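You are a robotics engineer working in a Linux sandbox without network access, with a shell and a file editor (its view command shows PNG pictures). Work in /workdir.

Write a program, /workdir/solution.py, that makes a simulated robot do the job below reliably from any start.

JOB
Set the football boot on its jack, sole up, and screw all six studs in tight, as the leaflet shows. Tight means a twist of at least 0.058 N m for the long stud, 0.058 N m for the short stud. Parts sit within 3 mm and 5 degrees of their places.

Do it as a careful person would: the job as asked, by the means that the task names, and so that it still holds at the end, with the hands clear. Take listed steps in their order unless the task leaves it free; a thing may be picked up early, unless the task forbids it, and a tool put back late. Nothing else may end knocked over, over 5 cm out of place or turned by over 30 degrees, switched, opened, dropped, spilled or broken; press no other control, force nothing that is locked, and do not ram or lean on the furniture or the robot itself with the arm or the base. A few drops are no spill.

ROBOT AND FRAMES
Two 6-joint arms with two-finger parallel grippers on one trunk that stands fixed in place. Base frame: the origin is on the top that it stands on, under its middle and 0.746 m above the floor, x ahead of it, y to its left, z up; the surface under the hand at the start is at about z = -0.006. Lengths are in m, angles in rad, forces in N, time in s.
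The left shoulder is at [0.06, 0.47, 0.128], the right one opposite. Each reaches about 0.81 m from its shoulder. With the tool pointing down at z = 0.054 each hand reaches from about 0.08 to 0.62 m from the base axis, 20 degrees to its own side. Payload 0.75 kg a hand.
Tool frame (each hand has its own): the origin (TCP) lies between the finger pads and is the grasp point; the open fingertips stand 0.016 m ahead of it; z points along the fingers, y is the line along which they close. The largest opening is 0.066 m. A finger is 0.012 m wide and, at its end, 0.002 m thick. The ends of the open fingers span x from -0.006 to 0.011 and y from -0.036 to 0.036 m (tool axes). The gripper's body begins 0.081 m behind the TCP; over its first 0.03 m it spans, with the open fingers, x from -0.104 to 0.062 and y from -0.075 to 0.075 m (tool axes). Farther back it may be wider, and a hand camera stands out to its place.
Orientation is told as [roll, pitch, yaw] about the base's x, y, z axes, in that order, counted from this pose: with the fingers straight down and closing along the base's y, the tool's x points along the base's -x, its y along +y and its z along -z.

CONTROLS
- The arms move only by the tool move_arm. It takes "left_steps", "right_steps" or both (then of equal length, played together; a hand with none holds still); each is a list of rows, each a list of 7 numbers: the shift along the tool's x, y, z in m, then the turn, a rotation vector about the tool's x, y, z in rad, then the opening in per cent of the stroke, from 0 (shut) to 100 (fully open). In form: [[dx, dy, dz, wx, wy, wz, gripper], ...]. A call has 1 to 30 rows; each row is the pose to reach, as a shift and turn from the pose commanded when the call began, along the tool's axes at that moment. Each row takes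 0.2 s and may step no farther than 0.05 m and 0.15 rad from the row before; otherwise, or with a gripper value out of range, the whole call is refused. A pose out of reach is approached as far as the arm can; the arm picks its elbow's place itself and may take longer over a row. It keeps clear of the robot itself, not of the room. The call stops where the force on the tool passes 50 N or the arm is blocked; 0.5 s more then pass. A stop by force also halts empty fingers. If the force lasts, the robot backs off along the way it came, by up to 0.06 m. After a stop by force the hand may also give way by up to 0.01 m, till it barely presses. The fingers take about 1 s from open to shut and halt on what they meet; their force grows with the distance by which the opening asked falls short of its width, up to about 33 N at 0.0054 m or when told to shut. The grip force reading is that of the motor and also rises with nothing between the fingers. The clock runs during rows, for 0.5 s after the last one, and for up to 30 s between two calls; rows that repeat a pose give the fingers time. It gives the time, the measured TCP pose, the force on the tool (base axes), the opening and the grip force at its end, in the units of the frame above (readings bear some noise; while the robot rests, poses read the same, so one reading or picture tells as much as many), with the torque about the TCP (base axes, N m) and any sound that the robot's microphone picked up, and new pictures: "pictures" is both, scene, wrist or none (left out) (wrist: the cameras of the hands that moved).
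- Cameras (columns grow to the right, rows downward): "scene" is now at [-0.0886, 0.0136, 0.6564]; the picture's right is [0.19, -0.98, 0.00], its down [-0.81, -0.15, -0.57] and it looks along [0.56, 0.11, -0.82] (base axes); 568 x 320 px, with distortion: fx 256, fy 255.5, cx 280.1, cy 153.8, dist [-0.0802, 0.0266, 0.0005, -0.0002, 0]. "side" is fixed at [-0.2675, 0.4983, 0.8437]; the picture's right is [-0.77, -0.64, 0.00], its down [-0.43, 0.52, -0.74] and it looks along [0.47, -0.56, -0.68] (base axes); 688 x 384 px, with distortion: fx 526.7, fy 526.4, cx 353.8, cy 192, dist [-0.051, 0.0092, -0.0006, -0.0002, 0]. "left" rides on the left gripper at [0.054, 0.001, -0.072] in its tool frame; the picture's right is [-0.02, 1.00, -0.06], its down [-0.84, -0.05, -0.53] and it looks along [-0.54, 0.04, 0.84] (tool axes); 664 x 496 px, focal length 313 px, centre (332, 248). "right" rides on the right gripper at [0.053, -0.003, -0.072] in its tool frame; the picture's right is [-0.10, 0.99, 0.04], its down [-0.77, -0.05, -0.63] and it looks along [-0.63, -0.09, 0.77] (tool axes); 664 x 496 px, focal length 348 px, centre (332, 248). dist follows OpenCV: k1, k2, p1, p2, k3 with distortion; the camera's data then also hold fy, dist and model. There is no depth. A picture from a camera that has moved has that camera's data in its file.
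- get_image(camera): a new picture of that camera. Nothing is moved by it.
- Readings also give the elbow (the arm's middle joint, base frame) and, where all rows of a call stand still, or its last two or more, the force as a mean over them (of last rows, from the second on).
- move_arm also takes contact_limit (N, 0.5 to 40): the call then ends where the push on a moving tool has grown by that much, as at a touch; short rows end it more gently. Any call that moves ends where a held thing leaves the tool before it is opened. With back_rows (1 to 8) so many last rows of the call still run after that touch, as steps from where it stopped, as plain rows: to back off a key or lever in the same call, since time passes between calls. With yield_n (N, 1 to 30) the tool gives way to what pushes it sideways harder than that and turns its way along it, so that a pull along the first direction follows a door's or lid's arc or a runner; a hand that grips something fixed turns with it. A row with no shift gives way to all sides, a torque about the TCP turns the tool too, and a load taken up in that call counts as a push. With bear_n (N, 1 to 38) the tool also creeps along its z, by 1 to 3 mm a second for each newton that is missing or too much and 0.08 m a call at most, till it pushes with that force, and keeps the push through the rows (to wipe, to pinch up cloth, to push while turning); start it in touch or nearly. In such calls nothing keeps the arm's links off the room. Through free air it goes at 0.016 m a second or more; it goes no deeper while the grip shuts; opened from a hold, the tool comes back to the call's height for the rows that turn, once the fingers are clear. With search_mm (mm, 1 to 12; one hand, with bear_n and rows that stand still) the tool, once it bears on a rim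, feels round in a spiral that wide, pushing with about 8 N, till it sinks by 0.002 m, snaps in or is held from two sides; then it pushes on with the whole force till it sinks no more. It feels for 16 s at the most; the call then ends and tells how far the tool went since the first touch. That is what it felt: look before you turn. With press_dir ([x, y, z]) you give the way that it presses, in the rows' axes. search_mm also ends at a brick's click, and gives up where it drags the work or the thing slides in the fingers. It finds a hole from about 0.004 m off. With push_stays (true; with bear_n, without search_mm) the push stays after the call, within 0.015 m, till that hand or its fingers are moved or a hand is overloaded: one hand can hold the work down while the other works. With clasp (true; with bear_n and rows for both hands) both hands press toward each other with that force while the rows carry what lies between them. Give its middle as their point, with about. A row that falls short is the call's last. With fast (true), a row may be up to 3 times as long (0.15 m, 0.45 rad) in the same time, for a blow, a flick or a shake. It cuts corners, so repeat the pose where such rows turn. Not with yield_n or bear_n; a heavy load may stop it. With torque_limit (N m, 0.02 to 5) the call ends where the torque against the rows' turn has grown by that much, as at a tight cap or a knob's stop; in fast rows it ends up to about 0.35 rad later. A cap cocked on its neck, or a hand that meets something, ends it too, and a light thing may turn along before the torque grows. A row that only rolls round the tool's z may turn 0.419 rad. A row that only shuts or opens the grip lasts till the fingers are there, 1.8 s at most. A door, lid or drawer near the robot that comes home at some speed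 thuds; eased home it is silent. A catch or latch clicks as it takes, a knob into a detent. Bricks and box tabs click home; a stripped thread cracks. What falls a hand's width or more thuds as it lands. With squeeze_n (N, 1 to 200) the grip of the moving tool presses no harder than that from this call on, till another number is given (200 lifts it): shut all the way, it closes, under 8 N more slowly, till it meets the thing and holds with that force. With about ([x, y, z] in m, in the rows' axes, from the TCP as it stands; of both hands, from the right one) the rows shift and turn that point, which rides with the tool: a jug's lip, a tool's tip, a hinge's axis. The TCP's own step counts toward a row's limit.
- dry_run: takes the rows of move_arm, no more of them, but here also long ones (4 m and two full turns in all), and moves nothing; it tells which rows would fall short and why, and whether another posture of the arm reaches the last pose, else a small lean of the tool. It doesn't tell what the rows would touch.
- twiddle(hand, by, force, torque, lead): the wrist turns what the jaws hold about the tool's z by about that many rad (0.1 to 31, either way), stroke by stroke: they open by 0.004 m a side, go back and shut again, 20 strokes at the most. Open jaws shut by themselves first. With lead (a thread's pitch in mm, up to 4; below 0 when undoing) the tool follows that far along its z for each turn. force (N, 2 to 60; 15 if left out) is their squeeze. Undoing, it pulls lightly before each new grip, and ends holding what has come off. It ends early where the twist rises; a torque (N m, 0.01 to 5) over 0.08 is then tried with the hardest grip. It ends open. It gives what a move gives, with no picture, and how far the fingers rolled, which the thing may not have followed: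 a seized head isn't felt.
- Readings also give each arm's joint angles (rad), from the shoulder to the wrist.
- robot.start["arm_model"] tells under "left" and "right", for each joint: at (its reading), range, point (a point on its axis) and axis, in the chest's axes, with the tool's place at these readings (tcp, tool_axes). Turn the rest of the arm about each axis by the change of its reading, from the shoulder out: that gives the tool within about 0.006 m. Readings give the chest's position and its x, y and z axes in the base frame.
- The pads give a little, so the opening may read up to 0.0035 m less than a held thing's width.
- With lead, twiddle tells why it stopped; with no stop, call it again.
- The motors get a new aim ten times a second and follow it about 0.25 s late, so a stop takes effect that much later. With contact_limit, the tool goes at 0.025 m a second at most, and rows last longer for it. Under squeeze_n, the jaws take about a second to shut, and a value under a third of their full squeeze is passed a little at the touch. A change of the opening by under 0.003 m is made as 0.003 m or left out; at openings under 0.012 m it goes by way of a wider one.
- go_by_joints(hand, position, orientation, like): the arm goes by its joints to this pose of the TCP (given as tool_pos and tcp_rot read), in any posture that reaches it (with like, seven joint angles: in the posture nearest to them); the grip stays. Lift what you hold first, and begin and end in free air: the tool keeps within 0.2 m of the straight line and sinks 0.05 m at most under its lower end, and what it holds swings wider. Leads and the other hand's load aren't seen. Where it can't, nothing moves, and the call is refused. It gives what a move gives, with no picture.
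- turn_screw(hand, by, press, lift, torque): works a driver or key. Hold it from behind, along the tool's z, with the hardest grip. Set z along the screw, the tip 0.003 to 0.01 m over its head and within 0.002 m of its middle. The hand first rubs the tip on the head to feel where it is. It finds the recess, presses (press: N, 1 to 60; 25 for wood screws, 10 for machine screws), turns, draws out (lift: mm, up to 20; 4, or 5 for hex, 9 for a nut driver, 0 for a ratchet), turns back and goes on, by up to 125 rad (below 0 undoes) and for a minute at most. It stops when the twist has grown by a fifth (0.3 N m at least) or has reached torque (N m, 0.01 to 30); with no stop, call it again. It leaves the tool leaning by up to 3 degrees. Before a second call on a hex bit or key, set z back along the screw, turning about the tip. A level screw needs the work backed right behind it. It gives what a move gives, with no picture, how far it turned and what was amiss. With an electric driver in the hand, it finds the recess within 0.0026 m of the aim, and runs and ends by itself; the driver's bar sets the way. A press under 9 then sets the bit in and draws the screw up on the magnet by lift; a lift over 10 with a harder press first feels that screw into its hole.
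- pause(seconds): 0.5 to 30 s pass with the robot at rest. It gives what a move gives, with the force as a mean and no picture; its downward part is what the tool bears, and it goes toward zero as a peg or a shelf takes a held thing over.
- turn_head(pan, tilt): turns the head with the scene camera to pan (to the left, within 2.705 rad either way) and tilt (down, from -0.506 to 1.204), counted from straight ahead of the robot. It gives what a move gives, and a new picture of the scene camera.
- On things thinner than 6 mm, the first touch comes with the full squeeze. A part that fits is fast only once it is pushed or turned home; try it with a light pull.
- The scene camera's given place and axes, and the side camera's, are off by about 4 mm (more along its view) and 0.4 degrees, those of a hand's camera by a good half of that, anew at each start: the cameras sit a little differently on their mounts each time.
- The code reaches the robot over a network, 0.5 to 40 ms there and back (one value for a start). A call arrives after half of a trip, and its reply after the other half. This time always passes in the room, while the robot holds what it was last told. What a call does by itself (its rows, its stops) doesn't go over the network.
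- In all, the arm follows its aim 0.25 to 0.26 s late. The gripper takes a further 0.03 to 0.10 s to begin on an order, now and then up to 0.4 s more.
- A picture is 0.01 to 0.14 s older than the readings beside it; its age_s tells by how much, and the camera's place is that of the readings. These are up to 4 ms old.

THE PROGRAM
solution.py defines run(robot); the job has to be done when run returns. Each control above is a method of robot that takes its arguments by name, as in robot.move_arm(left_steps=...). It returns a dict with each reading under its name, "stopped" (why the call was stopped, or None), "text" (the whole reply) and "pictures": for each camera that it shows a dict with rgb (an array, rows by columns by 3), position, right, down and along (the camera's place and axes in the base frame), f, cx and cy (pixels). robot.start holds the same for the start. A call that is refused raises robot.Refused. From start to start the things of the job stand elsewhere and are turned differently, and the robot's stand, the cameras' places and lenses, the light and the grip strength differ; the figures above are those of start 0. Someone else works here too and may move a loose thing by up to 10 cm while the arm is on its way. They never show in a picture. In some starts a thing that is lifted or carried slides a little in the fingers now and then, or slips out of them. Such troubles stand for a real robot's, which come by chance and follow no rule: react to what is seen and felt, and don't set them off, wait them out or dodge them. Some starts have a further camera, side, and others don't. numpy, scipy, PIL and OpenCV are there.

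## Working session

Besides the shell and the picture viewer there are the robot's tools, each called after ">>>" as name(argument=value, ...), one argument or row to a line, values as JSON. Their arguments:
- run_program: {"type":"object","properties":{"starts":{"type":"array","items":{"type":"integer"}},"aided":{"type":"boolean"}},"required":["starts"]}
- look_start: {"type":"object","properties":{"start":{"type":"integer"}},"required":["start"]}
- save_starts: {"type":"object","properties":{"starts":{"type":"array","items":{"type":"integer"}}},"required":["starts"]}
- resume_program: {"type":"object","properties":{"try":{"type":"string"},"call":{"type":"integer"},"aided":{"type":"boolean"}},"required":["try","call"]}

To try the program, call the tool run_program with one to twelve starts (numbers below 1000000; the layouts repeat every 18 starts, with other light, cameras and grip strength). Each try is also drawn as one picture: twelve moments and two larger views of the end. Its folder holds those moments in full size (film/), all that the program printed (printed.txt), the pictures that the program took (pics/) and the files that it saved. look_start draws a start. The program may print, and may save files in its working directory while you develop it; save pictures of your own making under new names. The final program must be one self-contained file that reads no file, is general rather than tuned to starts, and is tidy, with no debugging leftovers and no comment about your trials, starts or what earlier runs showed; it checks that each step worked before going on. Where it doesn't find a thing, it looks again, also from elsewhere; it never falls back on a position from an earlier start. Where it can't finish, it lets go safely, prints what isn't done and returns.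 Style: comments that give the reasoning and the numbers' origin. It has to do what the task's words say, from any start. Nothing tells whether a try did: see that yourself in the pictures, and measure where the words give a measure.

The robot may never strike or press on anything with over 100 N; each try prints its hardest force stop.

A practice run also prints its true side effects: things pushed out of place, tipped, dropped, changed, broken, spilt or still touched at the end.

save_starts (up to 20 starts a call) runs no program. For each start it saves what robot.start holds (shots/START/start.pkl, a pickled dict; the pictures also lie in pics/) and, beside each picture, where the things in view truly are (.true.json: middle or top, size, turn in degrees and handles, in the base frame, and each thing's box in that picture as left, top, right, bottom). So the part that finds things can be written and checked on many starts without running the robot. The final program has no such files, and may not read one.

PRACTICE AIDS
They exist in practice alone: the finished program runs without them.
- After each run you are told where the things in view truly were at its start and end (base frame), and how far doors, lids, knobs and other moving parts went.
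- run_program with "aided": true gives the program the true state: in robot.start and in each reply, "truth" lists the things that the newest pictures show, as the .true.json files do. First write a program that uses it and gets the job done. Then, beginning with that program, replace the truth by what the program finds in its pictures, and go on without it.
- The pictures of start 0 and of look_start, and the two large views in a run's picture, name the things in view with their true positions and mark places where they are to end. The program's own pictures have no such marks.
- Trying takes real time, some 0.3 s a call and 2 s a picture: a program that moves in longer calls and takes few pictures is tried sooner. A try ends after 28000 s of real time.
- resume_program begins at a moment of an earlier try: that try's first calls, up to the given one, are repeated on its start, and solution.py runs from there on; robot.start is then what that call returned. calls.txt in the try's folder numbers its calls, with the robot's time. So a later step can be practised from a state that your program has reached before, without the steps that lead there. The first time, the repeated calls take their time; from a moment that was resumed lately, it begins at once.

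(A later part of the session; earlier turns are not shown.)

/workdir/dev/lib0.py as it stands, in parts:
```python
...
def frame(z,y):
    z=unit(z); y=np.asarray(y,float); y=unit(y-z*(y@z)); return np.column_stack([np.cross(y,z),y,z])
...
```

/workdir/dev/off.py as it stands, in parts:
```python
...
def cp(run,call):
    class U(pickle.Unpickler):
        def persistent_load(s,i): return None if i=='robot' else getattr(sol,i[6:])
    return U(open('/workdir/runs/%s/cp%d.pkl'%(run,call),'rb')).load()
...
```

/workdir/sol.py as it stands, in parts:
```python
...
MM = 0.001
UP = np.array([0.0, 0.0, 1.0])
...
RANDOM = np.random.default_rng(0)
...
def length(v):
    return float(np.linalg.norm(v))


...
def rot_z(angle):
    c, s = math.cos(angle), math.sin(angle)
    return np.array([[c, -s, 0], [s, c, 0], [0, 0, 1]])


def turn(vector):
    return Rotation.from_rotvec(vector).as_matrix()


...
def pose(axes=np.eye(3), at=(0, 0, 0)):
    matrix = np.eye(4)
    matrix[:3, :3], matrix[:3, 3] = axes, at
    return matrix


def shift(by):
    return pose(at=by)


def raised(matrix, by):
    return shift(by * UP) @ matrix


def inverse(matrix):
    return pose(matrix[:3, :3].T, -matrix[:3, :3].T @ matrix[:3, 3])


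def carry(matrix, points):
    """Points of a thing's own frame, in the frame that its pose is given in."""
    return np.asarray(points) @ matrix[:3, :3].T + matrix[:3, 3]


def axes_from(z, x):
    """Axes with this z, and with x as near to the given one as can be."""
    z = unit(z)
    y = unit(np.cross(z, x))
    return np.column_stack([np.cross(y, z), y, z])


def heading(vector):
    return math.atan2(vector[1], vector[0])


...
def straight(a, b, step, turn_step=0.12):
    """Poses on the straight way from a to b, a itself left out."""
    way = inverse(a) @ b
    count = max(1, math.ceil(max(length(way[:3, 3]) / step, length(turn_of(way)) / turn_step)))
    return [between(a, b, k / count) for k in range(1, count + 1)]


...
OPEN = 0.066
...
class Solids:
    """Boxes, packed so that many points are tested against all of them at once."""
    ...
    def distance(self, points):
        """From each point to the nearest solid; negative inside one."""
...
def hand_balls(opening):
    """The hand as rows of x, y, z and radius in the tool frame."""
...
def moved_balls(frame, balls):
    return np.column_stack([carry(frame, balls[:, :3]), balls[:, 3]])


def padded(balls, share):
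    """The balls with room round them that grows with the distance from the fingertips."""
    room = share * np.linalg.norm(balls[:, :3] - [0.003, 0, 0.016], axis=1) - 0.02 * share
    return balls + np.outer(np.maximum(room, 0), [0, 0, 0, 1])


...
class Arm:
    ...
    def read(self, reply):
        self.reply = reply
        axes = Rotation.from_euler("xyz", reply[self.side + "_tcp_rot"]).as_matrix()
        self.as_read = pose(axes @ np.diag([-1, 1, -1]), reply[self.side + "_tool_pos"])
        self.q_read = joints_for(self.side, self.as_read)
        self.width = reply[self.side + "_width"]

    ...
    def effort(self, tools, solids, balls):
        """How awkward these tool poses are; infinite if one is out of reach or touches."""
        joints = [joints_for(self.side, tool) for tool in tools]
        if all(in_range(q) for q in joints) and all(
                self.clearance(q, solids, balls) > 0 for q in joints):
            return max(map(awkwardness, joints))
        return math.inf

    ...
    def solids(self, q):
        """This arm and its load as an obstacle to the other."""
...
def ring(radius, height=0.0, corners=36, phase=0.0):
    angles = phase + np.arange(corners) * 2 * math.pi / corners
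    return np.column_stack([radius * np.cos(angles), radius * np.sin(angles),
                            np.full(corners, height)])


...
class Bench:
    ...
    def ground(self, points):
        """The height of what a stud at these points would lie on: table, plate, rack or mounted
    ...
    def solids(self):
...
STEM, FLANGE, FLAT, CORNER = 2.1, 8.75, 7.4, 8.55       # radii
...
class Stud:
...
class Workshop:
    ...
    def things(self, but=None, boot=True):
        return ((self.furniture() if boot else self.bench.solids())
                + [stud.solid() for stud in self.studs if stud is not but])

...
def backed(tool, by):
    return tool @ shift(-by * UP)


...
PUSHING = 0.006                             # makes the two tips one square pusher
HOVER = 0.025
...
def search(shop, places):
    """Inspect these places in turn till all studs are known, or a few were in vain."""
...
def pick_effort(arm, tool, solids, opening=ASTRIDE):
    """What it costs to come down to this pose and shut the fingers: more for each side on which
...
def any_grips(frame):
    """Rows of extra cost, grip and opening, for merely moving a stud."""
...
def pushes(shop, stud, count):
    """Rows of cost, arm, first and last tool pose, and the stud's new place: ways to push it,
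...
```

```bash
cd /workdir && cat dev/off.py && cat src/70_workshop.py src/10_geometry.py
```

```text
# offline: rebuild a Workshop and its views from a run directory
import sys,pickle,os; sys.path.insert(0,'/workdir')
from sol import *
import sol
np.set_printoptions(precision=2,suppress=True,linewidth=200)
class FakeRobot:
    def __init__(s,start): s.start=start
def load(run,name='state.pkl'):
    d='/workdir/runs/'+run; S=pickle.load(open(d+'/'+name,'rb'))
    w=Workshop(FakeRobot(pickle.load(open('/workdir/shots/0/start.pkl','rb'))))
    for a,e,b,o in zip(w.arms,S['errors'],S['brackets'],S['offs']): a.errors=e; w.brackets[a]=b; w.bench.camera_offsets[a]=o
    w.bench.numbers,w.bench.guess,w.bench.leaflet,w.boot=S['numbers'],S['guess'],S['leaflet'],S['boot']
    V=[]
    for k,p in enumerate(S['pics']):
        arm=p['side'] and getattr(w,p['side'])
        if arm: arm.read(p['reply'])
        f=d+'/v%03d.png'%k
        v=View(dict(p['pic'],rgb=cv2.imread(f)[...,::-1]),arm); v.no=k; v.truth=p['truth']; v.call=p['call']; v.note=p.get('note') or []; v.boot=p.get('boot'); v.held=p.get('held'); v.studs=p.get('studs'); V.append(v)
    w.bench.sightings={V[k]:s for k,s in S['sight'].items() if k<len(V)}
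    return w,V,S
def ortho(v,o,ex,ey,xr,yr,s=4,grid=10,gamma=0.65):
    xs=np.arange(xr[0],xr[1],1/s); ys=np.arange(yr[1],yr[0],-1/s); gx,gy=np.meshgrid(xs,ys)
    P=np.asarray(o)+gx[...,None]*np.asarray(ex)/1e3+gy[...,None]*np.asarray(ey)/1e3; uv=v.project(P).astype(np.float32)-.5
    im=cv2.remap(v.rgb[...,::-1].copy(),uv[...,0],uv[...,1],cv2.INTER_CUBIC); im=(255*(im/255.)**gamma).astype(np.uint8)
    for x in range(int(np.ceil(xr[0]/grid))*grid,xr[1],grid):
        for y in range(int(np.ceil(yr[0]/grid))*grid,yr[1],grid): cv2.drawMarker(im,(int((x-xr[0])*s),int((yr[1]-y)*s)),(0,255,255) if x and y else (0,0,255),0,3)
        if x%(2*grid)==0: cv2.putText(im,str(x),(int((x-xr[0])*s)-8,10),0,0.35,(255,255,255))
    for y in range(int(np.ceil(yr[0]/grid))*grid,yr[1],grid): cv2.putText(im,str(y),(0,int((yr[1]-y)*s)+3),0,0.35,(255,255,255))
    return im
def tile(ims,cols,out='/workdir/dev/v.png'):
    if os.path.exists(out): os.remove(out)
    h=max(i.shape[0] for i in ims); w=max(i.shape[1] for i in ims); M=np.zeros(((len(ims)+cols-1)//cols*h,cols*w,3),np.uint8)
    for k,i in enumerate(ims): M[k//cols*h:k//cols*h+i.shape[0],k%cols*w:k%cols*w+i.shape[1]]=i
    cv2.imwrite(out,M)
def crop(v,p,half=None,size=240,pts=(),label='',gamma=0.7):
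    c=v.project(p); half=half or max(12,0.02*v.pixels_per_m(p)); s=size/2/half
    g=(np.arange(size)+.5)/s-half; uv=(np.stack(np.meshgrid(g,g),-1)+c-.5).astype(np.float32)
    im=cv2.remap(v.rgb[...,::-1].copy(),uv,None,cv2.INTER_CUBIC); im=(255*(im/255.)**gamma).astype(np.uint8)
    for P,col in zip(pts,((255,0,255),(0,255,255),(255,255,0))):
        for u in (v.project(P).reshape(-1,2)-c+half)*s:
            if np.abs(u).max()<5000: cv2.circle(im,(int(u[0]),int(u[1])),0 if len(P)>30 else 2,col,-1)
    cv2.putText(im,'%s %s'%(v.no,label),(2,11),0,0.4,(0,255,255)); return im
def note(*a): pass
sol.note=note
if os.path.exists('/workdir/dev/v.png'): os.remove('/workdir/dev/v.png')
def cp(run,call):
    class U(pickle.Unpickler):
        def persistent_load(s,i): return None if i=='robot' else getattr(sol,i[6:])
    return U(open('/workdir/runs/%s/cp%d.pkl'%(run,call),'rb')).load()
def put(arm,tool):
    q=joints_for(arm.side,tool); arm.q_read=q-Arm.joint_error(q-arm.errors[:6],arm.errors)
def studs_of(S): 
    out=[]
    for d in S:
        s=Stud(d['kind'],d['frame'],d['mm']); s.__dict__.update(d); out.append(s)
    return out
# -------------------------------------------------------------- the workshop

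class Workshop:
    """The robot, all that it knows of the things before it, and its ways of looking."""

    def __init__(self, robot):
        self.robot = robot
        self.left, self.right = self.arms = [Arm(robot, side, self.obstacles)
                                             for side in ("left", "right")]
        self.left.other, self.right.other = self.right, self.left
        self.brackets = {arm: View(robot.start["pictures"][arm.side], arm).bracket
                         for arm in self.arms}
        self.bench = Bench(self.arms)
        self.boot = None        # the boot's pose while it rests somewhere
        self.seated = False     # whether it was last seen sitting on its jack
        self.studs = []         # those that lie or stand at a known place
        self.in_hand = None     # the stud that is being carried
        self.leads = []         # where a stud was last seen before it got away
        self.blanks = []        # where one was looked for in vain
        self.misses = []        # where the fingers tried for one and did not lift it
        self.setbacks = 0       # failed tries at the present step

    def nearest_arm(self, place):
        """The arm to look or work at a place with; the other one makes way."""
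        arm = min(self.arms, key=lambda arm: length(place - SHOULDER[arm.side])
                  + 0.3 * length(place - arm.tool[:3, 3]))
        arm.other.park()
        return arm

    def lose(self, stud):
        """This stud is no longer known to be where it was."""
        self.studs.remove(stud)
        self.leads.append(stud.place.copy())

    def furniture(self):
        boot = [] if self.boot is None else boot_solids(self.boot, self.bench.mm)
        return self.bench.solids() + boot

    def things(self, but=None, boot=True):
        return ((self.furniture() if boot else self.bench.solids())
                + [stud.solid() for stud in self.studs if stud is not but])

    def obstacles(self, arm):
        return self.things() + arm.other.solids(arm.other.q)

    def picture(self, arm):
        return View(self.robot.get_image(camera=arm.side)["pictures"][arm.side], arm)

    def overview(self, pan=0.0, tilt=0.98):
        return View(self.robot.turn_head(pan=pan, tilt=tilt)["pictures"]["scene"])

    def viewpoints(self, arm, target, distances, slant, count=500, toward=-UP):
        """Reachable tool poses, with their joints, from which the camera has the target a
        little beyond its fingertips, looking at most `slant` off the given direction."""
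        eye = self.brackets[arm][:3, 3]
        sight = axes_from([0.005, 0, 0.02] - eye, [1, 0, 0])
        middle = axes_from(toward, [1, 0.1, 0.1])
        found = []
        for _ in range(count):
            side, spin = RANDOM.uniform(-math.pi, math.pi, 2)
            looking = middle @ rot_z(side) @ rot_y(slant * RANDOM.uniform() ** 0.7) @ rot_z(spin)
            tool = pose(looking @ sight.T, target - RANDOM.uniform(*distances) * looking[:, 2])
            tool = tool @ shift(-eye)
            q = joints_for(arm.side, tool)
            if in_range(q):
                found.append((tool, q))
        return found

    def in_sight(self, arm, tool, points, solids):
        """Which points the hand's camera would see from this tool pose, fingers open."""
        camera = tool @ self.brackets[arm]
        x, y, z = carry(inverse(camera), points).T
        # Above the fingertips the whole width is free, below them only the gap.
        framed = (np.abs(y) < 0.58 * z) & (np.abs(x) < np.where(y < -0.25 * z, 0.8, 0.25) * z)
        return framed & ~solids.hide(camera[:3, 3], points)

    def look_at(self, arm, points, distances, slant=0.7, toward=-UP):
        """A picture of these points from a clear viewpoint: near, square on and easy to reach."""
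        solids, balls = arm.surroundings(OPEN)
        # The fingers may open only on arrival, so nothing must stand between them either.
        balls = np.vstack([balls, hand_balls(OPEN / 2), hand_balls(0)])
        hiding, target = Solids(self.furniture()), points.mean(0)

        def cost(choice):
            tool, q = choice
            sight = target - carry(tool, self.brackets[arm][:3, 3])
            return (10 * (1 - self.in_sight(arm, tool, points, hiding).mean()) + 20 * length(sight)
                    + 2 * angle_between(sight, toward) + 0.5 * length(q - arm.q) + awkwardness(q))

        for tool, q in sorted(self.viewpoints(arm, target, distances, slant, 1500, toward), key=cost):
            if arm.clearance(q, solids, balls) > arm.margin:
                arm.travel(tool, OPEN)
                return self.picture(arm)
        raise Trouble(f"the {arm.side} hand has nowhere to look from")

    def calibrate(self, arm, wanted=6):
        """Look at holes and bolts from very different postures and solve for the arm's errors."""
        bench, taken, views = self.bench, [], []
        for _ in range(wanted + 6):
            marks = bench.landmarks(bench.numbers) + MM * UP
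            solids, balls = arm.surroundings(OPEN)

            def worth(choice):
                tool, q = choice
                seen = self.in_sight(arm, tool, marks, solids)
                novelty = min((length((q - other) * [2, 2, 1.5, 1, 1, 0.5]) for other in taken),
                              default=-length(q - arm.q))
                return 3 * seen[:6].all() + 0.2 * seen.sum() + novelty - awkwardness(q)

            choices = [choice for part in (0.15, 0.35, 0.5) for choice in self.viewpoints(
                arm, between(bench.rack, bench.jack, part)[:3, 3], (0.2, 0.4), 0.85)]
            # Till it is calibrated, the hand may be 15 mm and 8 degrees from where it is read.
            tool, q = next((choice for choice in sorted(choices, key=worth, reverse=True)
                            if arm.clearance(choice[1], solids, balls) > arm.margin + 0.015),
                           (None, None))
            if tool is None:
                continue
            arm.travel(tool, OPEN)
            taken.append(q)
            view = self.picture(arm)
            if bench.note_holes(view, 0.2 if len(views) < 2 else 0.08):
                bench.solve()
                holes = bench.sightings[view]
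                bench.note_landmarks(view, 12, solids)
                bench.sightings[view] = holes | bench.sightings[view]
                bench.solve()
                views.append(view)
            if len(views) == wanted:
                arm.margin = 0.015
                return views
        raise Trouble(f"the {arm.side} hand's camera does not make out the rack's holes")

    def get_bearings(self):
        """Find jack, rack and leaflet and calibrate both arms; gives the pictures taken."""
        for arm in self.arms:
            arm.park()
            arm.forget_errors()
        self.bench = Bench(self.arms)
        for pan, tilt in ((0, 0.98), (-0.3, 0.9), (0.3, 1.05)):
            overview = self.overview(pan, tilt)
            if self.bench.find_roughly(overview) and self.bench.find_leaflet(overview):
                break
        if self.bench.numbers is None:
            raise Trouble("jack and rack are not to be seen")
        self.boot = find_boot([overview], self.bench)[0]
        views = []
        for arm in (self.right, self.left):
            arm.other.park()
            views += self.calibrate(arm)
        for reach in (6, 2):
            for view in views:
                self.bench.note_landmarks(view, reach, Solids(self.furniture()))
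            miss = self.bench.solve(6)
        # The holes alone would fit as well with the jack in a wrong place.
        bolts = sum(index >= 6 for seen in self.bench.sightings.values() for index in seen)
        if miss > 0.8 or bolts < len(views):
            raise Trouble("the arms' calibration does not agree with the pictures")
        return views + [overview]


# ---------------------------------------------------------------- geometry
# A pose is a 4 x 4 matrix that takes a thing's own frame into the base frame.

def unit(v):
    v = np.asarray(v, float)
    return v / np.maximum(np.linalg.norm(v, axis=-1, keepdims=True), 1e-12)


def length(v):
    return float(np.linalg.norm(v))


def rot_y(angle):
    c, s = math.cos(angle), math.sin(angle)
    return np.array([[c, 0, s], [0, 1, 0], [-s, 0, c]])


def rot_z(angle):
    c, s = math.cos(angle), math.sin(angle)
    return np.array([[c, -s, 0], [s, c, 0], [0, 0, 1]])


def turn(vector):
    return Rotation.from_rotvec(vector).as_matrix()


def turn_of(matrix):
    return Rotation.from_matrix(matrix[:3, :3]).as_rotvec()


def pose(axes=np.eye(3), at=(0, 0, 0)):
    matrix = np.eye(4)
    matrix[:3, :3], matrix[:3, 3] = axes, at
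    return matrix


def shift(by):
    return pose(at=by)


def raised(matrix, by):
    return shift(by * UP) @ matrix


def inverse(matrix):
    return pose(matrix[:3, :3].T, -matrix[:3, :3].T @ matrix[:3, 3])


def carry(matrix, points):
    """Points of a thing's own frame, in the frame that its pose is given in."""
    return np.asarray(points) @ matrix[:3, :3].T + matrix[:3, 3]


def axes_from(z, x):
    """Axes with this z, and with x as near to the given one as can be."""
    z = unit(z)
    y = unit(np.cross(z, x))
    return np.column_stack([np.cross(y, z), y, z])


def heading(vector):
    return math.atan2(vector[1], vector[0])


def angle_between(a, b):
    return math.acos(np.clip(unit(a) @ unit(b), -1, 1))


def between(a, b, part):
    axes = a[:3, :3] @ turn(part * turn_of(inverse(a) @ b))
    return pose(axes, a[:3, 3] + part * (b[:3, 3] - a[:3, 3]))


def straight(a, b, step, turn_step=0.12):
    """Poses on the straight way from a to b, a itself left out."""
    way = inverse(a) @ b
    count = max(1, math.ceil(max(length(way[:3, 3]) / step, length(turn_of(way)) / turn_step)))
    return [between(a, b, k / count) for k in range(1, count + 1)]


def varied(matrix, changes):
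    """One pose for each row of changes: a shift and a turn, in the pose's own axes."""
    steps = np.tile(np.eye(4), (len(changes), 1, 1))
    steps[:, :3, 3], steps[:, :3, :3] = changes[:, :3], turn(changes[:, 3:6])
    return matrix @ steps


def count_near(place, places):
    return sum(length(place - other) < 0.01 for other in places)


def grid(*axes):
    return np.stack(np.meshgrid(*axes, indexing="ij"), -1)


def climb(score, start, spread, rounds=8, count=120):
    """Maximise a score of many rows of numbers at once, by sampling round the best ones."""
    best, spread = np.array(start, float), np.array(spread, float)
    middle, top = best, -np.inf
    for _ in range(rounds):
        trials = middle + spread * RANDOM.standard_normal((count, len(best)))
        trials[0], trials[1] = best, middle
        values = score(trials)
        elite = trials[np.argsort(-values)[:max(5, count // 12)]]
        best, middle, top = elite[0], elite.mean(0), values.max()
        spread = 0.35 * spread + 0.65 * elite.std(0)
    return best, float(top)


# -------------------------------------------------------------- kinematics
# Links and ranges are those of robot.start["arm_model"]. The six angles are waist, shoulder,
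# elbow, forearm roll, wrist bend and wrist roll, counted as the right arm counts them.

SHOULDER = {"left": np.array([0.06, 0.47, 0.128]), "right": np.array([0.06, -0.47, 0.128])}
UPPER_ARM, CRANK, FOREARM, HAND = 0.3059, 0.196, 0.3, 0.1998
# Inside the true ranges, and off the stretched elbow and wrist, where the arm is ill to steer.
LOWEST = np.array([-2.9, -1.6, 0.5, -2.85, 0.3, -2.85])
HIGHEST = np.array([2.9, 1.15, 3.0, 2.85, 2.08, 2.85])
OPEN = 0.066


def chain(side, q):
    """The elbow, the wrist and the tool's pose at these joint angles."""
    waist = rot_z(q[0])
    elbow = SHOULDER[side] + UPPER_ARM * (waist @ rot_y(q[1] + CRANK))[:, 2]
    forearm = waist @ rot_y(q[1] + q[2])
    wrist = elbow + FOREARM * forearm[:, 2]
    tool = forearm @ rot_z(q[3]) @ rot_y(q[4]) @ rot_z(q[5])
    return elbow, wrist, pose(tool, wrist + HAND * tool[:, 2])


def tool_pose(side, q):
    return chain(side, q)[2]


def joints_for(side, tool):
    """The joint angles for a tool pose, elbow up; out of reach, the elbow comes out straight."""
    wrist = tool[:3, 3] - HAND * tool[:3, 2] - SHOULDER[side]
    cosine = (wrist @ wrist - UPPER_ARM ** 2 - FOREARM ** 2) / (2 * UPPER_ARM * FOREARM)
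    bend = math.acos(min(1, max(-1, cosine)))
    lean = (math.atan2(math.hypot(wrist[0], wrist[1]), wrist[2])
            - math.atan2(FOREARM * math.sin(bend), UPPER_ARM + FOREARM * math.cos(bend)))
    rest = (rot_z(heading(wrist)) @ rot_y(lean + bend)).T @ tool[:3, :3]
    return np.array([heading(wrist), lean - CRANK, bend + CRANK, heading(rest[:, 2]),
                     math.acos(min(1, max(-1, rest[2, 2]))), math.atan2(rest[2, 1], -rest[2, 0])])


def in_range(q):
    return bool(np.all(q >= LOWEST) and np.all(q <= HIGHEST))


def awkwardness(q):
    """0 for an easy posture; grows by 1 for each joint that is at the end of its range."""
    room = np.minimum(q - LOWEST, HIGHEST - q)
    return float(np.sum(np.clip(1 - room / 0.5, 0, None) ** 2) + 0.05 * q[3] ** 2)


# --------------------------------------------------------------- obstacles

def box(frame, low, high, rounding=0.0):
    """A solid between two corners in a frame, its upright edges rounded by this radius."""
    low, high = np.array(low, float), np.array(high, float)
    return frame @ shift((low + high) / 2), (high - low) / 2, rounding


def rod(a, b, radius):
    frame = pose(axes_from(np.subtract(b, a), [0.3, 1, 0.1]), a)
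    return box(frame, [-radius, -radius, 0], [radius, radius, length(np.subtract(b, a))], radius)


class Solids:
    """Boxes, packed so that many points are tested against all of them at once."""

    def __init__(self, boxes):
        backs = np.array([inverse(frame) for frame, _, _ in boxes])
        self.axes, self.offsets = backs[:, :3, :3], backs[:, :3, 3:]
        self.halves = np.array([half for _, half, _ in boxes])[:, :, None]
        self.roundings = np.array([rounding for _, _, rounding in boxes])[:, None]

    def local(self, points):
        return self.axes @ np.reshape(points, (-1, 3)).T + self.offsets

    def distance(self, points):
        """From each point to the nearest solid; negative inside one."""
        x, y, z = (np.abs(self.local(points)) - self.halves).transpose(1, 0, 2)
        x, y = x + self.roundings, y + self.roundings
        flat = np.where((x > 0) & (y > 0), np.sqrt(x * x + y * y), np.maximum(x, y))
        flat -= self.roundings
        out = np.where((flat > 0) & (z > 0), np.sqrt(flat * flat + z * z), np.maximum(flat, z))
        return out.min(0)

    def hide(self, eye, points):
        """Which points have a solid between them and the eye."""
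        start = self.local(eye)
        way = self.local(points) - start + 1e-12
        first, second = (-self.halves - start) / way, (self.halves - start) / way
        enter, leave = np.minimum(first, second).max(1), np.maximum(first, second).min(1)
        return ((enter < leave) & (enter < 1) & (leave > 0)).any(0)


def finger_points(opening, sign):
    """Points on one finger in the tool frame: a wedge, as measured in pictures of the hand."""
    points = []
    for z in (16, 12, 8, 3, -3, -10, -18, -27, -37, -48, -60):
        low, high = -2 - 0.36 * (16 - z), 7.7 + 0.27 * (16 - z)
        outside = np.interp(z, [-60, -40, 0, 16], [29, 24, 7.8, 2.3])
        across = np.linspace(low, high, 3 + int((high - low) / 13))
        points += [(x, y, z) for x in across for y in (0.1 * min(16 - z, 40), outside)]
    return (np.array(points) * MM + [0, opening / 2, 0]) * [1, sign, 1]


def hand_balls(opening):
    """The hand as rows of x, y, z and radius in the tool frame."""
    fingers = np.vstack([finger_points(opening, 1), finger_points(opening, -1)])
    body = [(x, y, -98, 20) for x in (-18, 18) for y in (-60, -30, 0, 30, 60)]     # the rail
    body += [(52, 0, -76, 11), (45, 0, -92, 13)]                                   # the camera
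    body += [(x, y, z, 20) for x, z in ((-50, -112), (-70, -100), (-86, -104), (-86, -130), (-50, -140))
             for y in (-7, 7)]                                                     # the bracket
    body += [(0, 0, z, 40) for z in (-135, -165, -200)]                            # the motors
    # The farther from the tip, the coarser the points lie, so they get some thickness there.
    return np.vstack([np.column_stack([fingers, 0.06 * (0.016 - fingers[:, 2])]),
                      np.array(body) * MM])


def moved_balls(frame, balls):
    return np.column_stack([carry(frame, balls[:, :3]), balls[:, 3]])


def padded(balls, share):
    """The balls with room round them that grows with the distance from the fingertips."""
    room = share * np.linalg.norm(balls[:, :3] - [0.003, 0, 0.016], axis=1) - 0.02 * share
    return balls + np.outer(np.maximum(room, 0), [0, 0, 0, 1])


def cheapest(choices):
    """Of rows that begin with a cost, the rest of the best one; None if all are infinite."""
    best = min(choices, key=itemgetter(0), default=[math.inf])
    return best[1:] if best[0] < math.inf else None
```

View /workdir/runs/060_start221/v033.png

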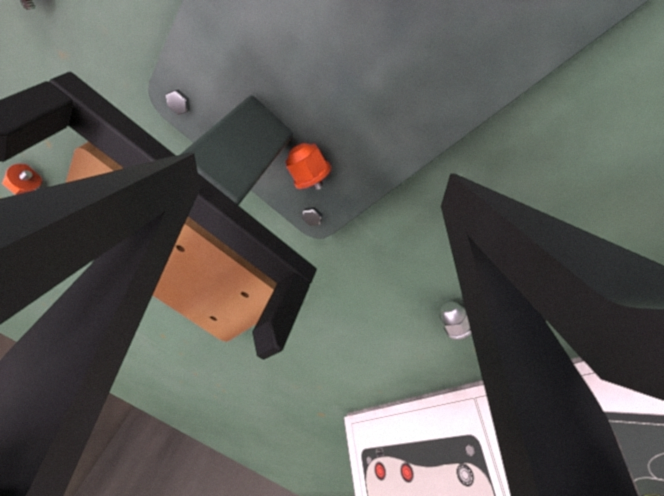

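```bash
cd /workdir && cat src/20_arm.py && grep -n "def solids" -A32 src/40_bench.py
```

```text
# -------------------------------------------------------------------- arms

# How far each joint's command must lead it before it moves (rad), from slow to-and-fro steps.
FRICTION = np.array([3.5, 10.5, 6.5, 2.5, 1.5, 6.0]) * 0.001
NO_LOAD = np.zeros((0, 4))


class Arm:
    """One arm, steered by where its tool truly is.

    The joints read wrong by constant offsets, and the two long links bend a little with
    reach; `errors` holds these (6 + 2 numbers) and the camera's error on its bracket (6).
    A command must also lead the reading by the joint's sag and friction.
    """

    def __init__(self, robot, side, obstacles):
        self.robot, self.side, self.obstacles = robot, side, obstacles
        self.other = None         # the other arm
        self.opening = OPEN
        self.held = None          # the pose of what is held, in the tool frame,
        self.load = NO_LOAD       # and balls round it
        self.free_twists = [0.13] * 5       # read while rolling freely; at first, the usual value
        self.read(robot.start)
        self.forget_command()
        self.forget_errors()

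    def read(self, reply):
        self.reply = reply
        axes = Rotation.from_euler("xyz", reply[self.side + "_tcp_rot"]).as_matrix()
        self.as_read = pose(axes @ np.diag([-1, 1, -1]), reply[self.side + "_tool_pos"])
        self.q_read = joints_for(self.side, self.as_read)
        self.width = reply[self.side + "_width"]

    def forget_command(self):
        """The robot has moved its command by itself: count on from where the arm is."""
        self.command, self.sag = self.q_read.copy(), np.zeros(6)

    def forget_errors(self):
        """Till they are known, the margin that is kept free on the way has to cover them."""
        self.errors, self.margin = np.zeros(14), 0.03

    @staticmethod
    def joint_error(q, errors):
        outer = FOREARM * math.sin(q[1] + q[2])
        reach = UPPER_ARM * math.sin(q[1] + CRANK) + outer
        return errors[:6] + [0, errors[6] * (reach - 0.4), errors[7] * (outer - 0.28), 0, 0, 0]

    @property
    def q(self):
        return self.q_read + self.joint_error(self.q_read, self.errors)

    @property
    def tool(self):
        return tool_pose(self.side, self.q)

    def send(self, commands, **options):
        """Play joint commands as rows; gives the reason if the robot stopped them."""
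        for first in range(0, len(commands), 30):
            part = commands[first:first + 30]
            back = inverse(tool_pose(self.side, self.command))
            ways = [back @ tool_pose(self.side, q) for q in part]
            grip = min(100.0, 100 * self.opening / OPEN)
            rows = [[*map(float, way[:3, 3]), *map(float, turn_of(way)), grip] for way in ways]
            self.read(self.robot.move_arm(**{self.side + "_steps": rows}, **options))
            self.other.read(self.reply)     # it sags when it is handed a load
            self.command = part[-1]
            if self.reply["stopped"]:
                self.forget_command()
                return self.reply["stopped"]
        return None

    def follow(self, path, free=True, **options):
        """Go through these true joint angles. In free air, the lag that is left tells the sag."""
        before = last = self.q_read
        lead = np.clip(self.command - self.q_read - self.sag, -FRICTION, FRICTION)
        commands = []
        for q in path:
            wanted = q - self.joint_error(q - self.errors[:6], self.errors)
            # Steps of 3 mrad and more take up all the friction; smaller ones only a share.
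            lead = np.clip(lead + (wanted - last) * FRICTION / 0.0015, -FRICTION, FRICTION)
            commands.append(wanted + self.sag + lead)
            last = wanted
        stopped = self.send(commands + commands[-1:], **options)
        if free and not stopped:
            lead, moved = self.command - self.q_read - self.sag, self.q_read - before
            expected = np.where(np.abs(moved) > 0.002, self.command - last - self.sag,
                                np.clip(lead, -FRICTION, FRICTION))
            self.sag += 0.8 * (lead - expected)
        return stopped

    def through(self, tools, **options):
        path = [joints_for(self.side, tool) for tool in tools]
        if np.abs(np.diff([self.q] + path, axis=0)).max() > 0.5:
            raise Trouble(f"the {self.side} arm cannot go straight from here")
        stopped = self.follow(path, **options)
        if stopped:
            raise Trouble(f"the {self.side} arm was {stopped}")

    def line(self, goal, step=0.015, **options):
        self.through(straight(self.tool, goal, step), **options)

    def press_along(self, tools, force):
        """Go down till the tool bears with this force, and keep that up through these poses."""
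        down = [float(part) for part in -self.as_read[2, :3]]
        self.through([self.tool] * 6 + tools + tools[-1:] * 5, free=False, bear_n=force, press_dir=down)
        # The command has crept down too, to some 17 mm below where it would carry the load.
        aim = tool_pose(self.side, self.command - self.sag)
        self.command = joints_for(self.side, raised(aim, self.as_read[2, 3] - 0.017 - aim[2, 3]))
        self.sag = np.zeros(6)

    def settle(self, goal, point=(0, 0, 0), within=1.0 * MM, along=1.5 * MM, tries=5):
        """Bring a point of the tool frame to where the goal pose has it; gives the miss.

        The wrist has far less friction than shoulder and elbow, so it alone makes the last
        corrections across the tool, at the price of a fraction of a degree.
        """
        target, sag = carry(goal, point), self.sag.copy()
        for _ in range(tries):
            # Lag that no sag explains means touch: asking for more would only press harder.
            self.sag = np.clip(self.sag, sag - 0.01, sag + 0.01)
            tool = self.tool
            miss = tool[:3, :3].T @ (target - carry(tool, point))
            if abs(miss[2]) > along or length(turn_of(inverse(tool) @ goal)) > 0.03:
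                self.line(goal)
            elif length(miss[:2]) > within:
                self.swing(miss, point)
            else:
                break
        return target - carry(self.tool, point)

    def swing(self, by, point, **options):
        """Move a point across the tool (tool axes) by turning the hand about the wrist."""
        swing = turn(np.array([-by[1], by[0], 0]) / (HAND + point[2]))
        goal = self.tool @ pose(swing, -HAND * UP) @ shift(HAND * UP)
        return self.follow([joints_for(self.side, goal)], **options)

    def roll(self, by):
        """Turn the last joint alone; such rows may be 0.419 rad long."""
        parts = np.linspace(0, by, math.ceil(abs(by) / 0.41) + 1)[1:]
        return self.send([self.command + part * np.eye(6)[5] for part in parts])

    def force(self, way):
        """The force against a push along this way as read, the joints' friction included."""
        return float(-way @ self.reply[self.side + "_wrist_force"])

    def twist(self):
        """The torque against a forward roll as read, the joint's own friction included."""
        return float(-self.as_read[:3, 2] @ self.reply[self.side + "_wrist_torque"])

    def grip(self, opening, squeeze=200):
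        """Work the fingers; gives their width. Their jolt frees the joints, so the push that
        friction was holding back is eased first."""
        lead = np.clip(self.command - self.q_read - self.sag, -FRICTION, FRICTION)
        self.opening = opening
        if opening:
            self.held, self.load = None, NO_LOAD
        self.send([self.q_read + self.sag + 0.3 * lead] * 2, squeeze_n=squeeze)
        return self.width

    def hold(self, held, balls):
        self.held, self.load = held, moved_balls(held, balls)

    def placing(self, frame):
        """The tool pose that brings what is held to this pose."""
        return frame @ inverse(self.held)

    def effort(self, tools, solids, balls):
        """How awkward these tool poses are; infinite if one is out of reach or touches."""
        joints = [joints_for(self.side, tool) for tool in tools]
        if all(in_range(q) for q in joints) and all(
                self.clearance(q, solids, balls) > 0 for q in joints):
            return max(map(awkwardness, joints))
        return math.inf

    def clearance(self, q, solids, balls):
        """The least gap between the solids and this arm with these balls on its tool."""
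        elbow, wrist, tool = chain(self.side, q)
        links = np.vstack([np.linspace(elbow, wrist, 7), 0.7 * elbow + 0.3 * SHOULDER[self.side]])
        gaps = solids.distance(np.vstack([carry(tool, balls[:, :3]), links]))
        return float(np.min(gaps - np.r_[balls[:, 3], [0.045] * len(links)]))

    def surroundings(self, opening):
        return Solids(self.obstacles(self)), np.vstack([hand_balls(opening), self.load])

    def solids(self, q):
        """This arm and its load as an obstacle to the other."""
        elbow, wrist, tool = chain(self.side, q)
        half, load = self.width / 2, self.load[:, :3]
        return [rod(SHOULDER[self.side], elbow, 0.05), rod(elbow, wrist, 0.045),
                box(tool, load.min(0, initial=0), load.max(0, initial=0)),
                box(tool, [-0.04, -0.04, -0.24], [0.04, 0.04, -0.08], 0.02),
                box(tool, [-0.106, -0.03, -0.16], [0.065, 0.03, -0.06]),
                box(tool, [-0.036, -0.077, -0.12], [0.036, 0.077, -0.06]),
                box(tool, [-0.024, -half - 0.03, -0.06], [0.033, half + 0.03, -0.02]),
                box(tool, [-0.012, -half - 0.015, -0.02], [0.021, half + 0.015, 0.016])]

    def route(self, goal, margin, flare):
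        """Joint-space corners of a clear way to the goal, or None. Next to an end that is itself
        tighter than the margin, the way need only open out by `flare` for each m."""
        solids, balls = self.surroundings(self.opening or self.width)
        start = self.q
        ends = [(q, self.clearance(q, solids, balls) - MM) for q in (start, goal)]

        def room(q):
            """How far the arm may go from here without a new test; 0 if it is too tight here."""
            needed = min(margin, *(gap + flare * span(q, end) for end, gap in ends))
            gap = self.clearance(q, solids, balls)
            return 0 if gap < needed else max(gap - needed / 2, 2 * MM)

        def open_way(a, b):
            pieces = [(a, b)]
            for a, b in pieces:
                middle = (a + b) / 2
                free = room(middle)
                if not free:
                    return False
                pieces += [(a, middle), (middle, b)] if span(a, b) > 2 * free else []
            return True

        def span(a, b):
            # About the farthest that any part of the arm goes: each joint's lever, in m.
            return float(np.abs(b - a) @ [0.5, 0.5, 0.4, 0.2, 0.2, 0.11])

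        def shortened(corners):
            last = next(k for k in reversed(range(len(corners)))
                        if k < 2 or open_way(corners[0], corners[k]))
            return corners[:1] + (shortened(corners[last:]) if last else [])

        if open_way(start, goal):
            return [start, goal]
        # Two trees of ways grow from the ends, by short steps and by long ones, till they meet.
        trees = [[[start]], [[goal]]]
        for attempt in range(600):
            own, other = trees[attempt % 2], trees[1 - attempt % 2]
            if attempt % 4 < 2:
                tool = tool_pose(self.side, own[RANDOM.integers(len(own))][-1])
                q = joints_for(self.side, shift(RANDOM.normal(0.03 * UP, 0.025)) @ tool
                               @ pose(turn(RANDOM.normal(0, 0.08, 3))))
            else:
                q = start + (goal - start) * RANDOM.uniform(-0.1, 1.1)
                q += min(1.0, 0.15 + attempt / 200) * RANDOM.normal(0, [0.5, 0.3, 0.4, 0.7, 0.5, 0.9])
                q[1:3] -= RANDOM.uniform(0, 0.25, 2)        # there is more room higher up
            q = np.clip(q, LOWEST, HIGHEST)
            branch = min(own, key=lambda path: span(path[-1], q))
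            if not (room(q) and open_way(branch[-1], q)):
                continue
            own.append(branch + [q])
            for facing in sorted(other, key=lambda path: span(path[-1], q))[:3]:
                if open_way(q, facing[-1]):
                    corners = own[-1] + facing[::-1]
                    return shortened(corners[::-1] if attempt % 2 else corners)
        return None

    def rows_between(self, a, b):
        """Joint angles on the way from a to b, spaced as rows may be, and closer near things."""
        fine = np.linspace(a, b, 101)
        steps = np.diff([tool_pose(self.side, q) for q in fine], axis=0)
        # Rows needed for each fine step, with room under the limits of 0.05 m and 0.15 rad.
        rows = np.maximum(np.linalg.norm(steps[:, :3, 3], axis=1) / 0.034,
                          np.linalg.norm(steps[:, :3, :3], axis=(1, 2)) / 2 ** 0.5 / 0.115)
        rows = np.maximum(rows, np.abs(b - a).max() / 100 / 0.25)
        # The arm cuts corners, and a stop takes a row's time, so both shrink with the row.
        solids, balls = self.surroundings(self.opening or self.width)
        gaps = np.array([self.clearance(q, solids, balls) for q in fine[2::4]])
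        rows = np.r_[0, np.cumsum(rows / np.clip(gaps / 0.04, 0.25, 1).repeat(4))]
        marks = np.linspace(0, rows[-1], math.ceil(rows[-1] + 1e-6) + 1)
        marks[0] = 0.3 * marks[1]       # a short first row takes up the friction
        return [a + (b - a) * part for part in np.interp(marks, rows, np.linspace(0, 1, 101))]

    def travel(self, goal, opening=None):
        """Go to a tool pose by a clear way; the fingers narrow before it or widen after it."""
        if opening and opening < self.opening:
            self.grip(opening)
        q = joints_for(self.side, goal)
        reached = length(tool_pose(self.side, q) - goal) < MM
        corners = reached and (self.route(q, self.margin, 0.2) or self.route(q, self.margin / 2, 0.04))
        if not corners:
            raise Trouble(f"the {self.side} arm finds no clear way")
        stopped = self.follow([q for leg in zip(corners, corners[1:]) for q in self.rows_between(*leg)])
        if stopped:
            raise Trouble(f"the {self.side} arm was {stopped}")
        # A slanting approach from more than the fingers' spare room would land on the work.
        if length((goal - self.tool)[:2, 3]) > 6 * MM:
            self.line(goal)
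        if opening and opening > self.opening:
            self.grip(opening)

    def park(self):
        """Out to its own side, where it hides nothing and is in nobody's way."""
        place = SHOULDER[self.side] + [0.24, 0, 0.14]
        if length(self.tool[:3, 3] - place) > 0.04:
            self.travel(pose(np.diag([-1.0, 1, -1]), place))


120:    def solids(self):
121-        base = np.eye(4)
122-        # The trunk with its leaning mast, and the arms' feet.
123-        solids = [box(base, [-0.06, -0.06, 0], [0.06, 0.06, 0.1], 0.06),
124-                  rod([0, 0, 0.05], [-0.15, 0, 0.45], 0.04)]
125-        for shoulder in SHOULDER.values():
126-            solids += [box(shift(shoulder), [-0.22, -0.115, -0.14], [0.125, 0.115, -0.105]),
127-                       box(shift(shoulder), [-0.09, -0.09, -0.14], [0.09, 0.09, 0.04], 0.09)]
128-        if self.numbers is None:
129-            return solids + [box(base, [-1, -1, -1], [1, 1, 0.02]),
130-                             box(base, [0.05, -0.35, 0], [0.8, 0.4, 0.12])]
131-        solids.append(box(base, [-1, -1, -1], [1, 1, self.table]))
132-        if self.leaflet is not None:
133-            solids += self.sheet()
134-        jack, mm = self.jack, self.mm
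135-        parts = [(jack, (-PLATE[0], -PLATE[1], -9), PLATE, 14),
136-                 (self.rack, (-RACK[0], -RACK[1], -9), RACK, 6),
137-                 (jack, (50, -17, 0), (63, 6, 64), 0),          # the cradle's post,
138-                 (jack, (50, -50, 62), (63, 40, 71), 0),        # its bar
139-                 (jack, (50, -50, 62), (63, -43, 101), 0),      # and its cheeks
140-                 (jack, (50, 33, 62), (63, 40, 101), 0)]
141-        cone = jack @ shift(PIN * [1, 1, 0] * mm)
142-        parts += [(cone, (-radius, -radius, 0), (radius, radius, top), radius)
143-                  for radius, top in ((20, 15), (17, 22), (14, SEAT), (4, PIN[2]))]
144-        return solids + [box(frame, np.array(low) * mm, np.array(high) * mm, rounding * mm)
145-                         for frame, low, high, rounding in parts]
146-
147-    def find_roughly(self, view):
148-        """Jack and rack in the head's picture: a dark slab with a wooden one beside it."""
149-        table = table_colour(view)
150-        wood = woodiness(view)
151-        dark = np.clip(2 * np.log((table[1] + 8) / (view.rgb[..., 1] + 8.0)), -0.5, 1)
152-        dark *= (1 - wood) * ~is_blue(view.rgb)
```

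```bash
cd /workdir/dev && cat > t80.py <<'E'
from off import *
import time
w=cp('060_start221',132)
b=w.bench
for s in w.studs: print(s.kind, carry(inverse(b.jack),s.place)*1e3, inverse(b.jack)[:3,:3]@s.frame[:3,2])
s=min(w.studs,key=lambda s:length(s.place-[.26,.027,.02]))
print('jack',b.jack[:3,3],np.degrees(heading(b.jack[:3,0])),b.mm)
for k in range(3):
    t=time.time(); P=list(pushes(w,s,160)); print(len(P),time.time()-t)
    for p in sorted(P,key=itemgetter(0))[:3]: print('  ',p[0],p[1].side,(p[3]-p[2])[:3,3]@b.jack[:3,:3]*1e3,p[2][:3,2]@b.jack[:3,:3])
E
python3 t80.py
```

```text
long [ 71.6  145.78   7.49] [-0.34 -0.94  0.  ]
short [ 219.87 -101.12    7.49] [ 0.97 -0.26  0.  ]
short [53.35 19.51 17.41] [-0.35 -0.94  0.  ]
short [-105.21  -98.02    7.49] [ 0.34 -0.94  0.  ]
long [-177.38  -84.64    7.49] [ 0.35 -0.94  0.  ]
short [ 140.91 -136.35    7.49] [0.94 0.35 0.  ]
jack [0.23 0.08 0.  ] -80.75812743982767 0.0010123846629333765
0 7.828521490097046
1 7.666884183883667
   inf left [-38.   -0.5   0. ] [ 0.3  -0.79 -0.54]
0 7.164989948272705
```

```bash
cd /workdir; cp -r src dev/src_ctx14; cd dev; grep -n "def backed" -A4 ../src/*.py; grep -n "def ring" -A5 ../src/*.py; cat > t81.py <<'E'
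from off import *
import time
def pe(arm, tool, solids, hand):
    cost = arm.effort([raised(tool, by) for by in (0, HOVER / 2, HOVER)], solids, padded(hand, 0.04))
    if cost < math.inf:
        roomy = moved_balls(tool, padded(hand, 0.09))
        cost += sum(0.7 * np.any(solids.distance(roomy[:, :3] + aside) < roomy[:, 3]) for aside in ring(3 * MM, MM, 8))
    return cost
def pushes2(shop, stud, count, opening, back=True):
    others, everything = Solids(shop.things(but=stud)), Solids(shop.things())
    hand=hand_balls(opening)
    balls = padded(hand, 0.06) + [0, 0, 0, 1.2 * MM]
    around = np.vstack([ring(radius, 0, 12) for radius in (0.012, 0.02, 0.03)])
    for way in ring(1):
        track = stud.place + np.outer(np.linspace(0, 0.03, 7), way)
        gaps = others.distance(track)
        cramped = np.mean(others.distance(track[-1] + around) < 0.004)
        for _ in range(count if gaps.min() > gaps[0] - MM else 0):
            height, aside, lean = RANDOM.uniform([-0.006, -0.003, 0], [0.0045, 0.003, 1.1])
            k=RANDOM.integers(4) if opening<.01 else RANDOM.choice([1,3])
            axes = (turn(lean ** 2 * RANDOM.choice(ring(1))) @ axes_from(-UP, way) @ rot_z(k * math.pi / 2))
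            tool = pose(axes, stud.place + height * UP + aside * np.cross(UP, way))
            y=0 if opening<.01 else RANDOM.choice([-1,1])*(opening/2+MM)
            start, end = (shift(by * way) @ tool @ shift([-0.003, -y, -0.016]) for by in (-0.02, 0.018))
            cost = 8 * cramped + 100 * (height + abs(aside)) + lean ** 2
            for arm in shop.arms:
                if arm.effort([start] + straight(start, end, 0.005) + [backed(end, HOVER) if back else raised(end,HOVER)], others, balls) < math.inf:
                    yield cost + pe(arm, start, everything, hand), arm, start, end, track[-1]
if __name__=='__main__':
    w=cp('060_start221',132); b=w.bench
    s=min(w.studs,key=lambda s:length(s.place-[.26,.027,.02]))
    for op in (PUSHING,OPEN):
      for k in range(2):
        t=time.time(); P=list(pushes2(w,s,160,op)); print(op,len(P),time.time()-t)
        for p in sorted(P,key=itemgetter(0))[:3]: print('  ',p[0],p[1].side,(p[3]-p[2])[:3,3]@b.jack[:3,:3]*1e3,p[2][:3,2]@b.jack[:3,:3])
E
python3 t81.py
```

```text
../src/80_mount.py:34:def backed(tool, by):
../src/80_mount.py-35-    return tool @ shift(-by * UP)
../src/80_mount.py-36-
../src/80_mount.py-37-
../src/80_mount.py-38-def locate_boot(shop):
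../src/30_view.py:140:def ring(radius, height=0.0, corners=36, phase=0.0):
../src/30_view.py-141-    angles = phase + np.arange(corners) * 2 * math.pi / corners
../src/30_view.py-142-    return np.column_stack([radius * np.cos(angles), radius * np.sin(angles),
../src/30_view.py-143-                            np.full(corners, height)])
../src/30_view.py-144-
../src/30_view.py-145-
0.006 3 6.90730881690979
   2.1367279675341138 left [18.56 33.16  0.  ] [ 0.65 -0.53 -0.54]
   inf left [-32.65 -19.43   0.  ] [ 0.43 -0.72 -0.54]
   inf right [ 33.16 -18.56   0.  ] [-0.42 -0.75 -0.51]
0.006 2 6.795046806335449
   1.991724306741626 left [24.04 29.43  0.  ] [ 0.52 -0.6  -0.61]
   3.2663136728019806 left [28.78 24.81  0.  ] [ 0.4  -0.67 -0.63]
0.066 5 7.173089981079102
   1.2651379392126003 left [32.65 19.43  0.  ] [ 0.69 -0.39 -0.61]
   1.889086508177582 left [32.65 19.43  0.  ] [ 0.65 -0.37 -0.66]
   3.6915989922600403 left [38.   0.5  0. ] [ 0.49 -0.57 -0.65]
0.066 3 7.557615280151367
   0.9682320525515546 left [28.78 24.81  0.  ] [ 0.62 -0.22 -0.76]
   2.299813353865773 left [37.33  7.09  0.  ] [ 0.55 -0.63 -0.55]
   inf left [-28.78 -24.81   0.  ] [ 0.7  -0.57 -0.43]
```

```bash
cd /workdir/dev; cat > t82.py <<'E'
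from t81 import *
import glob,re,sys
rng=np.random.default_rng(int(sys.argv[1]))
runs=[]
for d in sorted(glob.glob('/workdir/runs/060_*')):
    m=re.search(r'checkpoint (\d+) surveyed',open(d+'/log.txt').read()); runs.append(cp(d.split('/')[-1],int(m[1])))
t0=time.time(); n=0
while time.time()-t0<540:
    w=runs[rng.integers(len(runs))]; b=w.bench
    xy=rng.uniform([-110,-70],[150,70])*b.mm; p=carry(b.jack,[*xy,0]); 
    g=b.ground(p+ring(0.009))
    if len(np.unique(g))>1: continue
    p[2]=g[0]+FLAT*b.mm
    s=Stud('short',pose(rot_z(rng.uniform(0,6.28))@turn([math.pi/2,0,0]),p),b.mm); w.studs=[s]
    sol_=Solids(w.things(but=s))
    if sol_.distance(p+ring(0.0095)).min()<0: continue
    n+=1
    c=min(e+pick_effort(a,s.frame@gr,sol_,o) for e,gr,o in any_grips(s.frame) for a in w.arms)
    if c<math.inf: continue
    R=[[x[0] for x in pushes2(w,s,160,op,bk) if x[0]<math.inf] for op,bk in ((PUSHING,False),(PUSHING,True),(OPEN,True))]
    print(n,np.round(xy*1e3),[(len(r),round(min(r,default=99),1)) for r in R],flush=True)
print('n',n)
E
(python3 t82.py 1 > o1.txt 2>&1 &); timeout 575 python3 t82.py 2 > o2.txt 2>&1; sleep 3; cat o1.txt o2.txt | sed 's/np.float64//g'
```

```text
13 [128.  45.] [(90, (1.1)), (90, (0.8)), (114, (1.2))]
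14 [ 60. -35.] [(0, 99), (0, 99), (2, (2.0))]
59 [129.  23.] [(72, (1.8)), (69, (1.8)), (57, (2.0))]
80 [-16.   8.] [(917, (-0.0)), (923, (-0.1)), (588, (-0.1))]
90 [ 74. -24.] [(56, (0.6)), (50, (0.4)), (68, (0.6))]
124 [132.  41.] [(76, (1.3)), (79, (1.1)), (56, (1.3))]
132 [52. 35.] [(1, (3.3)), (1, (1.9)), (0, 99)]
134 [129. -60.] [(103, (0.9)), (111, (0.8)), (108, (0.4))]
138 [132.  24.] [(75, (2.0)), (56, (2.2)), (38, (2.1))]
151 [128.  49.] [(162, (0.8)), (131, (0.7)), (151, (0.7))]
154 [ 67. -26.] [(0, 99), (2, (1.4)), (1, (0.9))]
155 [ 57. -38.] [(0, 99), (0, 99), (2, (4.9))]
167 [ 48. -35.] [(0, 99), (4, (1.1)), (7, (1.1))]
213 [-33. -23.] [(671, (0.4)), (648, (0.4)), (207, (0.2))]
226 [55. 18.] [(0, 99), (1, (2.0)), (2, (1.1))]
228 [-103.   21.] [(190, (1.5)), (179, (1.9)), (103, (1.7))]
244 [-28.  20.] [(471, (0.5)), (453, (0.5)), (118, (0.4))]
257 [40. 17.] [(21, (0.4)), (28, (0.8)), (30, (0.5))]
261 [-30. -21.] [(301, (0.3)), (281, (0.4)), (95, (0.3))]
280 [127. -63.] [(232, (0.2)), (203, (0.2)), (180, (-0.1))]
312 [128. -24.] [(129, (1.4)), (108, (1.3)), (68, (1.1))]
314 [61. 23.] [(1, (2.8)), (6, (0.8)), (4, (1.4))]
322 [131. -36.] [(62, (1.7)), (52, (1.3)), (46, (1.6))]
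7 [121.  16.] [(149, (1.2)), (163, (1.3)), (91, (1.2))]
9 [123.  47.] [(92, (0.8)), (82, (0.5)), (30, (0.9))]
80 [ 40. -22.] [(22, (1.0)), (24, (0.8)), (33, (1.0))]
90 [126. -54.] [(110, (0.5)), (127, (0.6)), (145, (0.8))]
112 [125. -14.] [(131, (1.7)), (160, (1.4)), (85, (1.6))]
120 [ 50. -37.] [(5, (1.5)), (20, (1.3)), (26, (1.4))]
134 [66. 23.] [(8, (1.9)), (12, (1.5)), (20, (1.2))]
172 [130. -25.] [(86, (1.6)), (91, (1.4)), (57, (1.5))]
191 [126.   8.] [(171, (1.4)), (215, (1.3)), (112, (1.4))]
227 [72. -9.] [(15, (1.3)), (14, (1.4)), (22, (1.4))]
255 [ 48. -31.] [(0, 99), (4, (1.6)), (2, (2.4))]
273 [129. -34.] [(77, (1.5)), (82, (1.4)), (75, (1.6))]
279 [126.  10.] [(140, (1.2)), (136, (1.2)), (71, (1.6))]
293 [68. 14.] [(1, (2.6)), (10, (1.0)), (7, (1.2))]
295 [66. 22.] [(19, (1.1)), (16, (0.9)), (26, (0.6))]
320 [ 66. -27.] [(7, (1.1)), (7, (0.6)), (21, (0.7))]
357 [53. 26.] [(0, 99), (4, (1.5)), (2, (2.0))]
378 [129. -37.] [(62, (1.2)), (90, (1.1)), (102, (1.5))]
382 [ 53. -30.] [(0, 99), (0, 99), (0, 99)]
388 [ 73. -14.] [(23, (1.3)), (26, (0.8)), (30, (0.7))]
440 [-21.  18.] [(571, (-0.1)), (578, (0.1)), (323, (-0.0))]
460 [58. 35.] [(14, (1.2)), (24, (1.0)), (13, (1.2))]
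478 [76. -8.] [(27, (1.2)), (28, (1.0)), (27, (1.3))]
n 478
```

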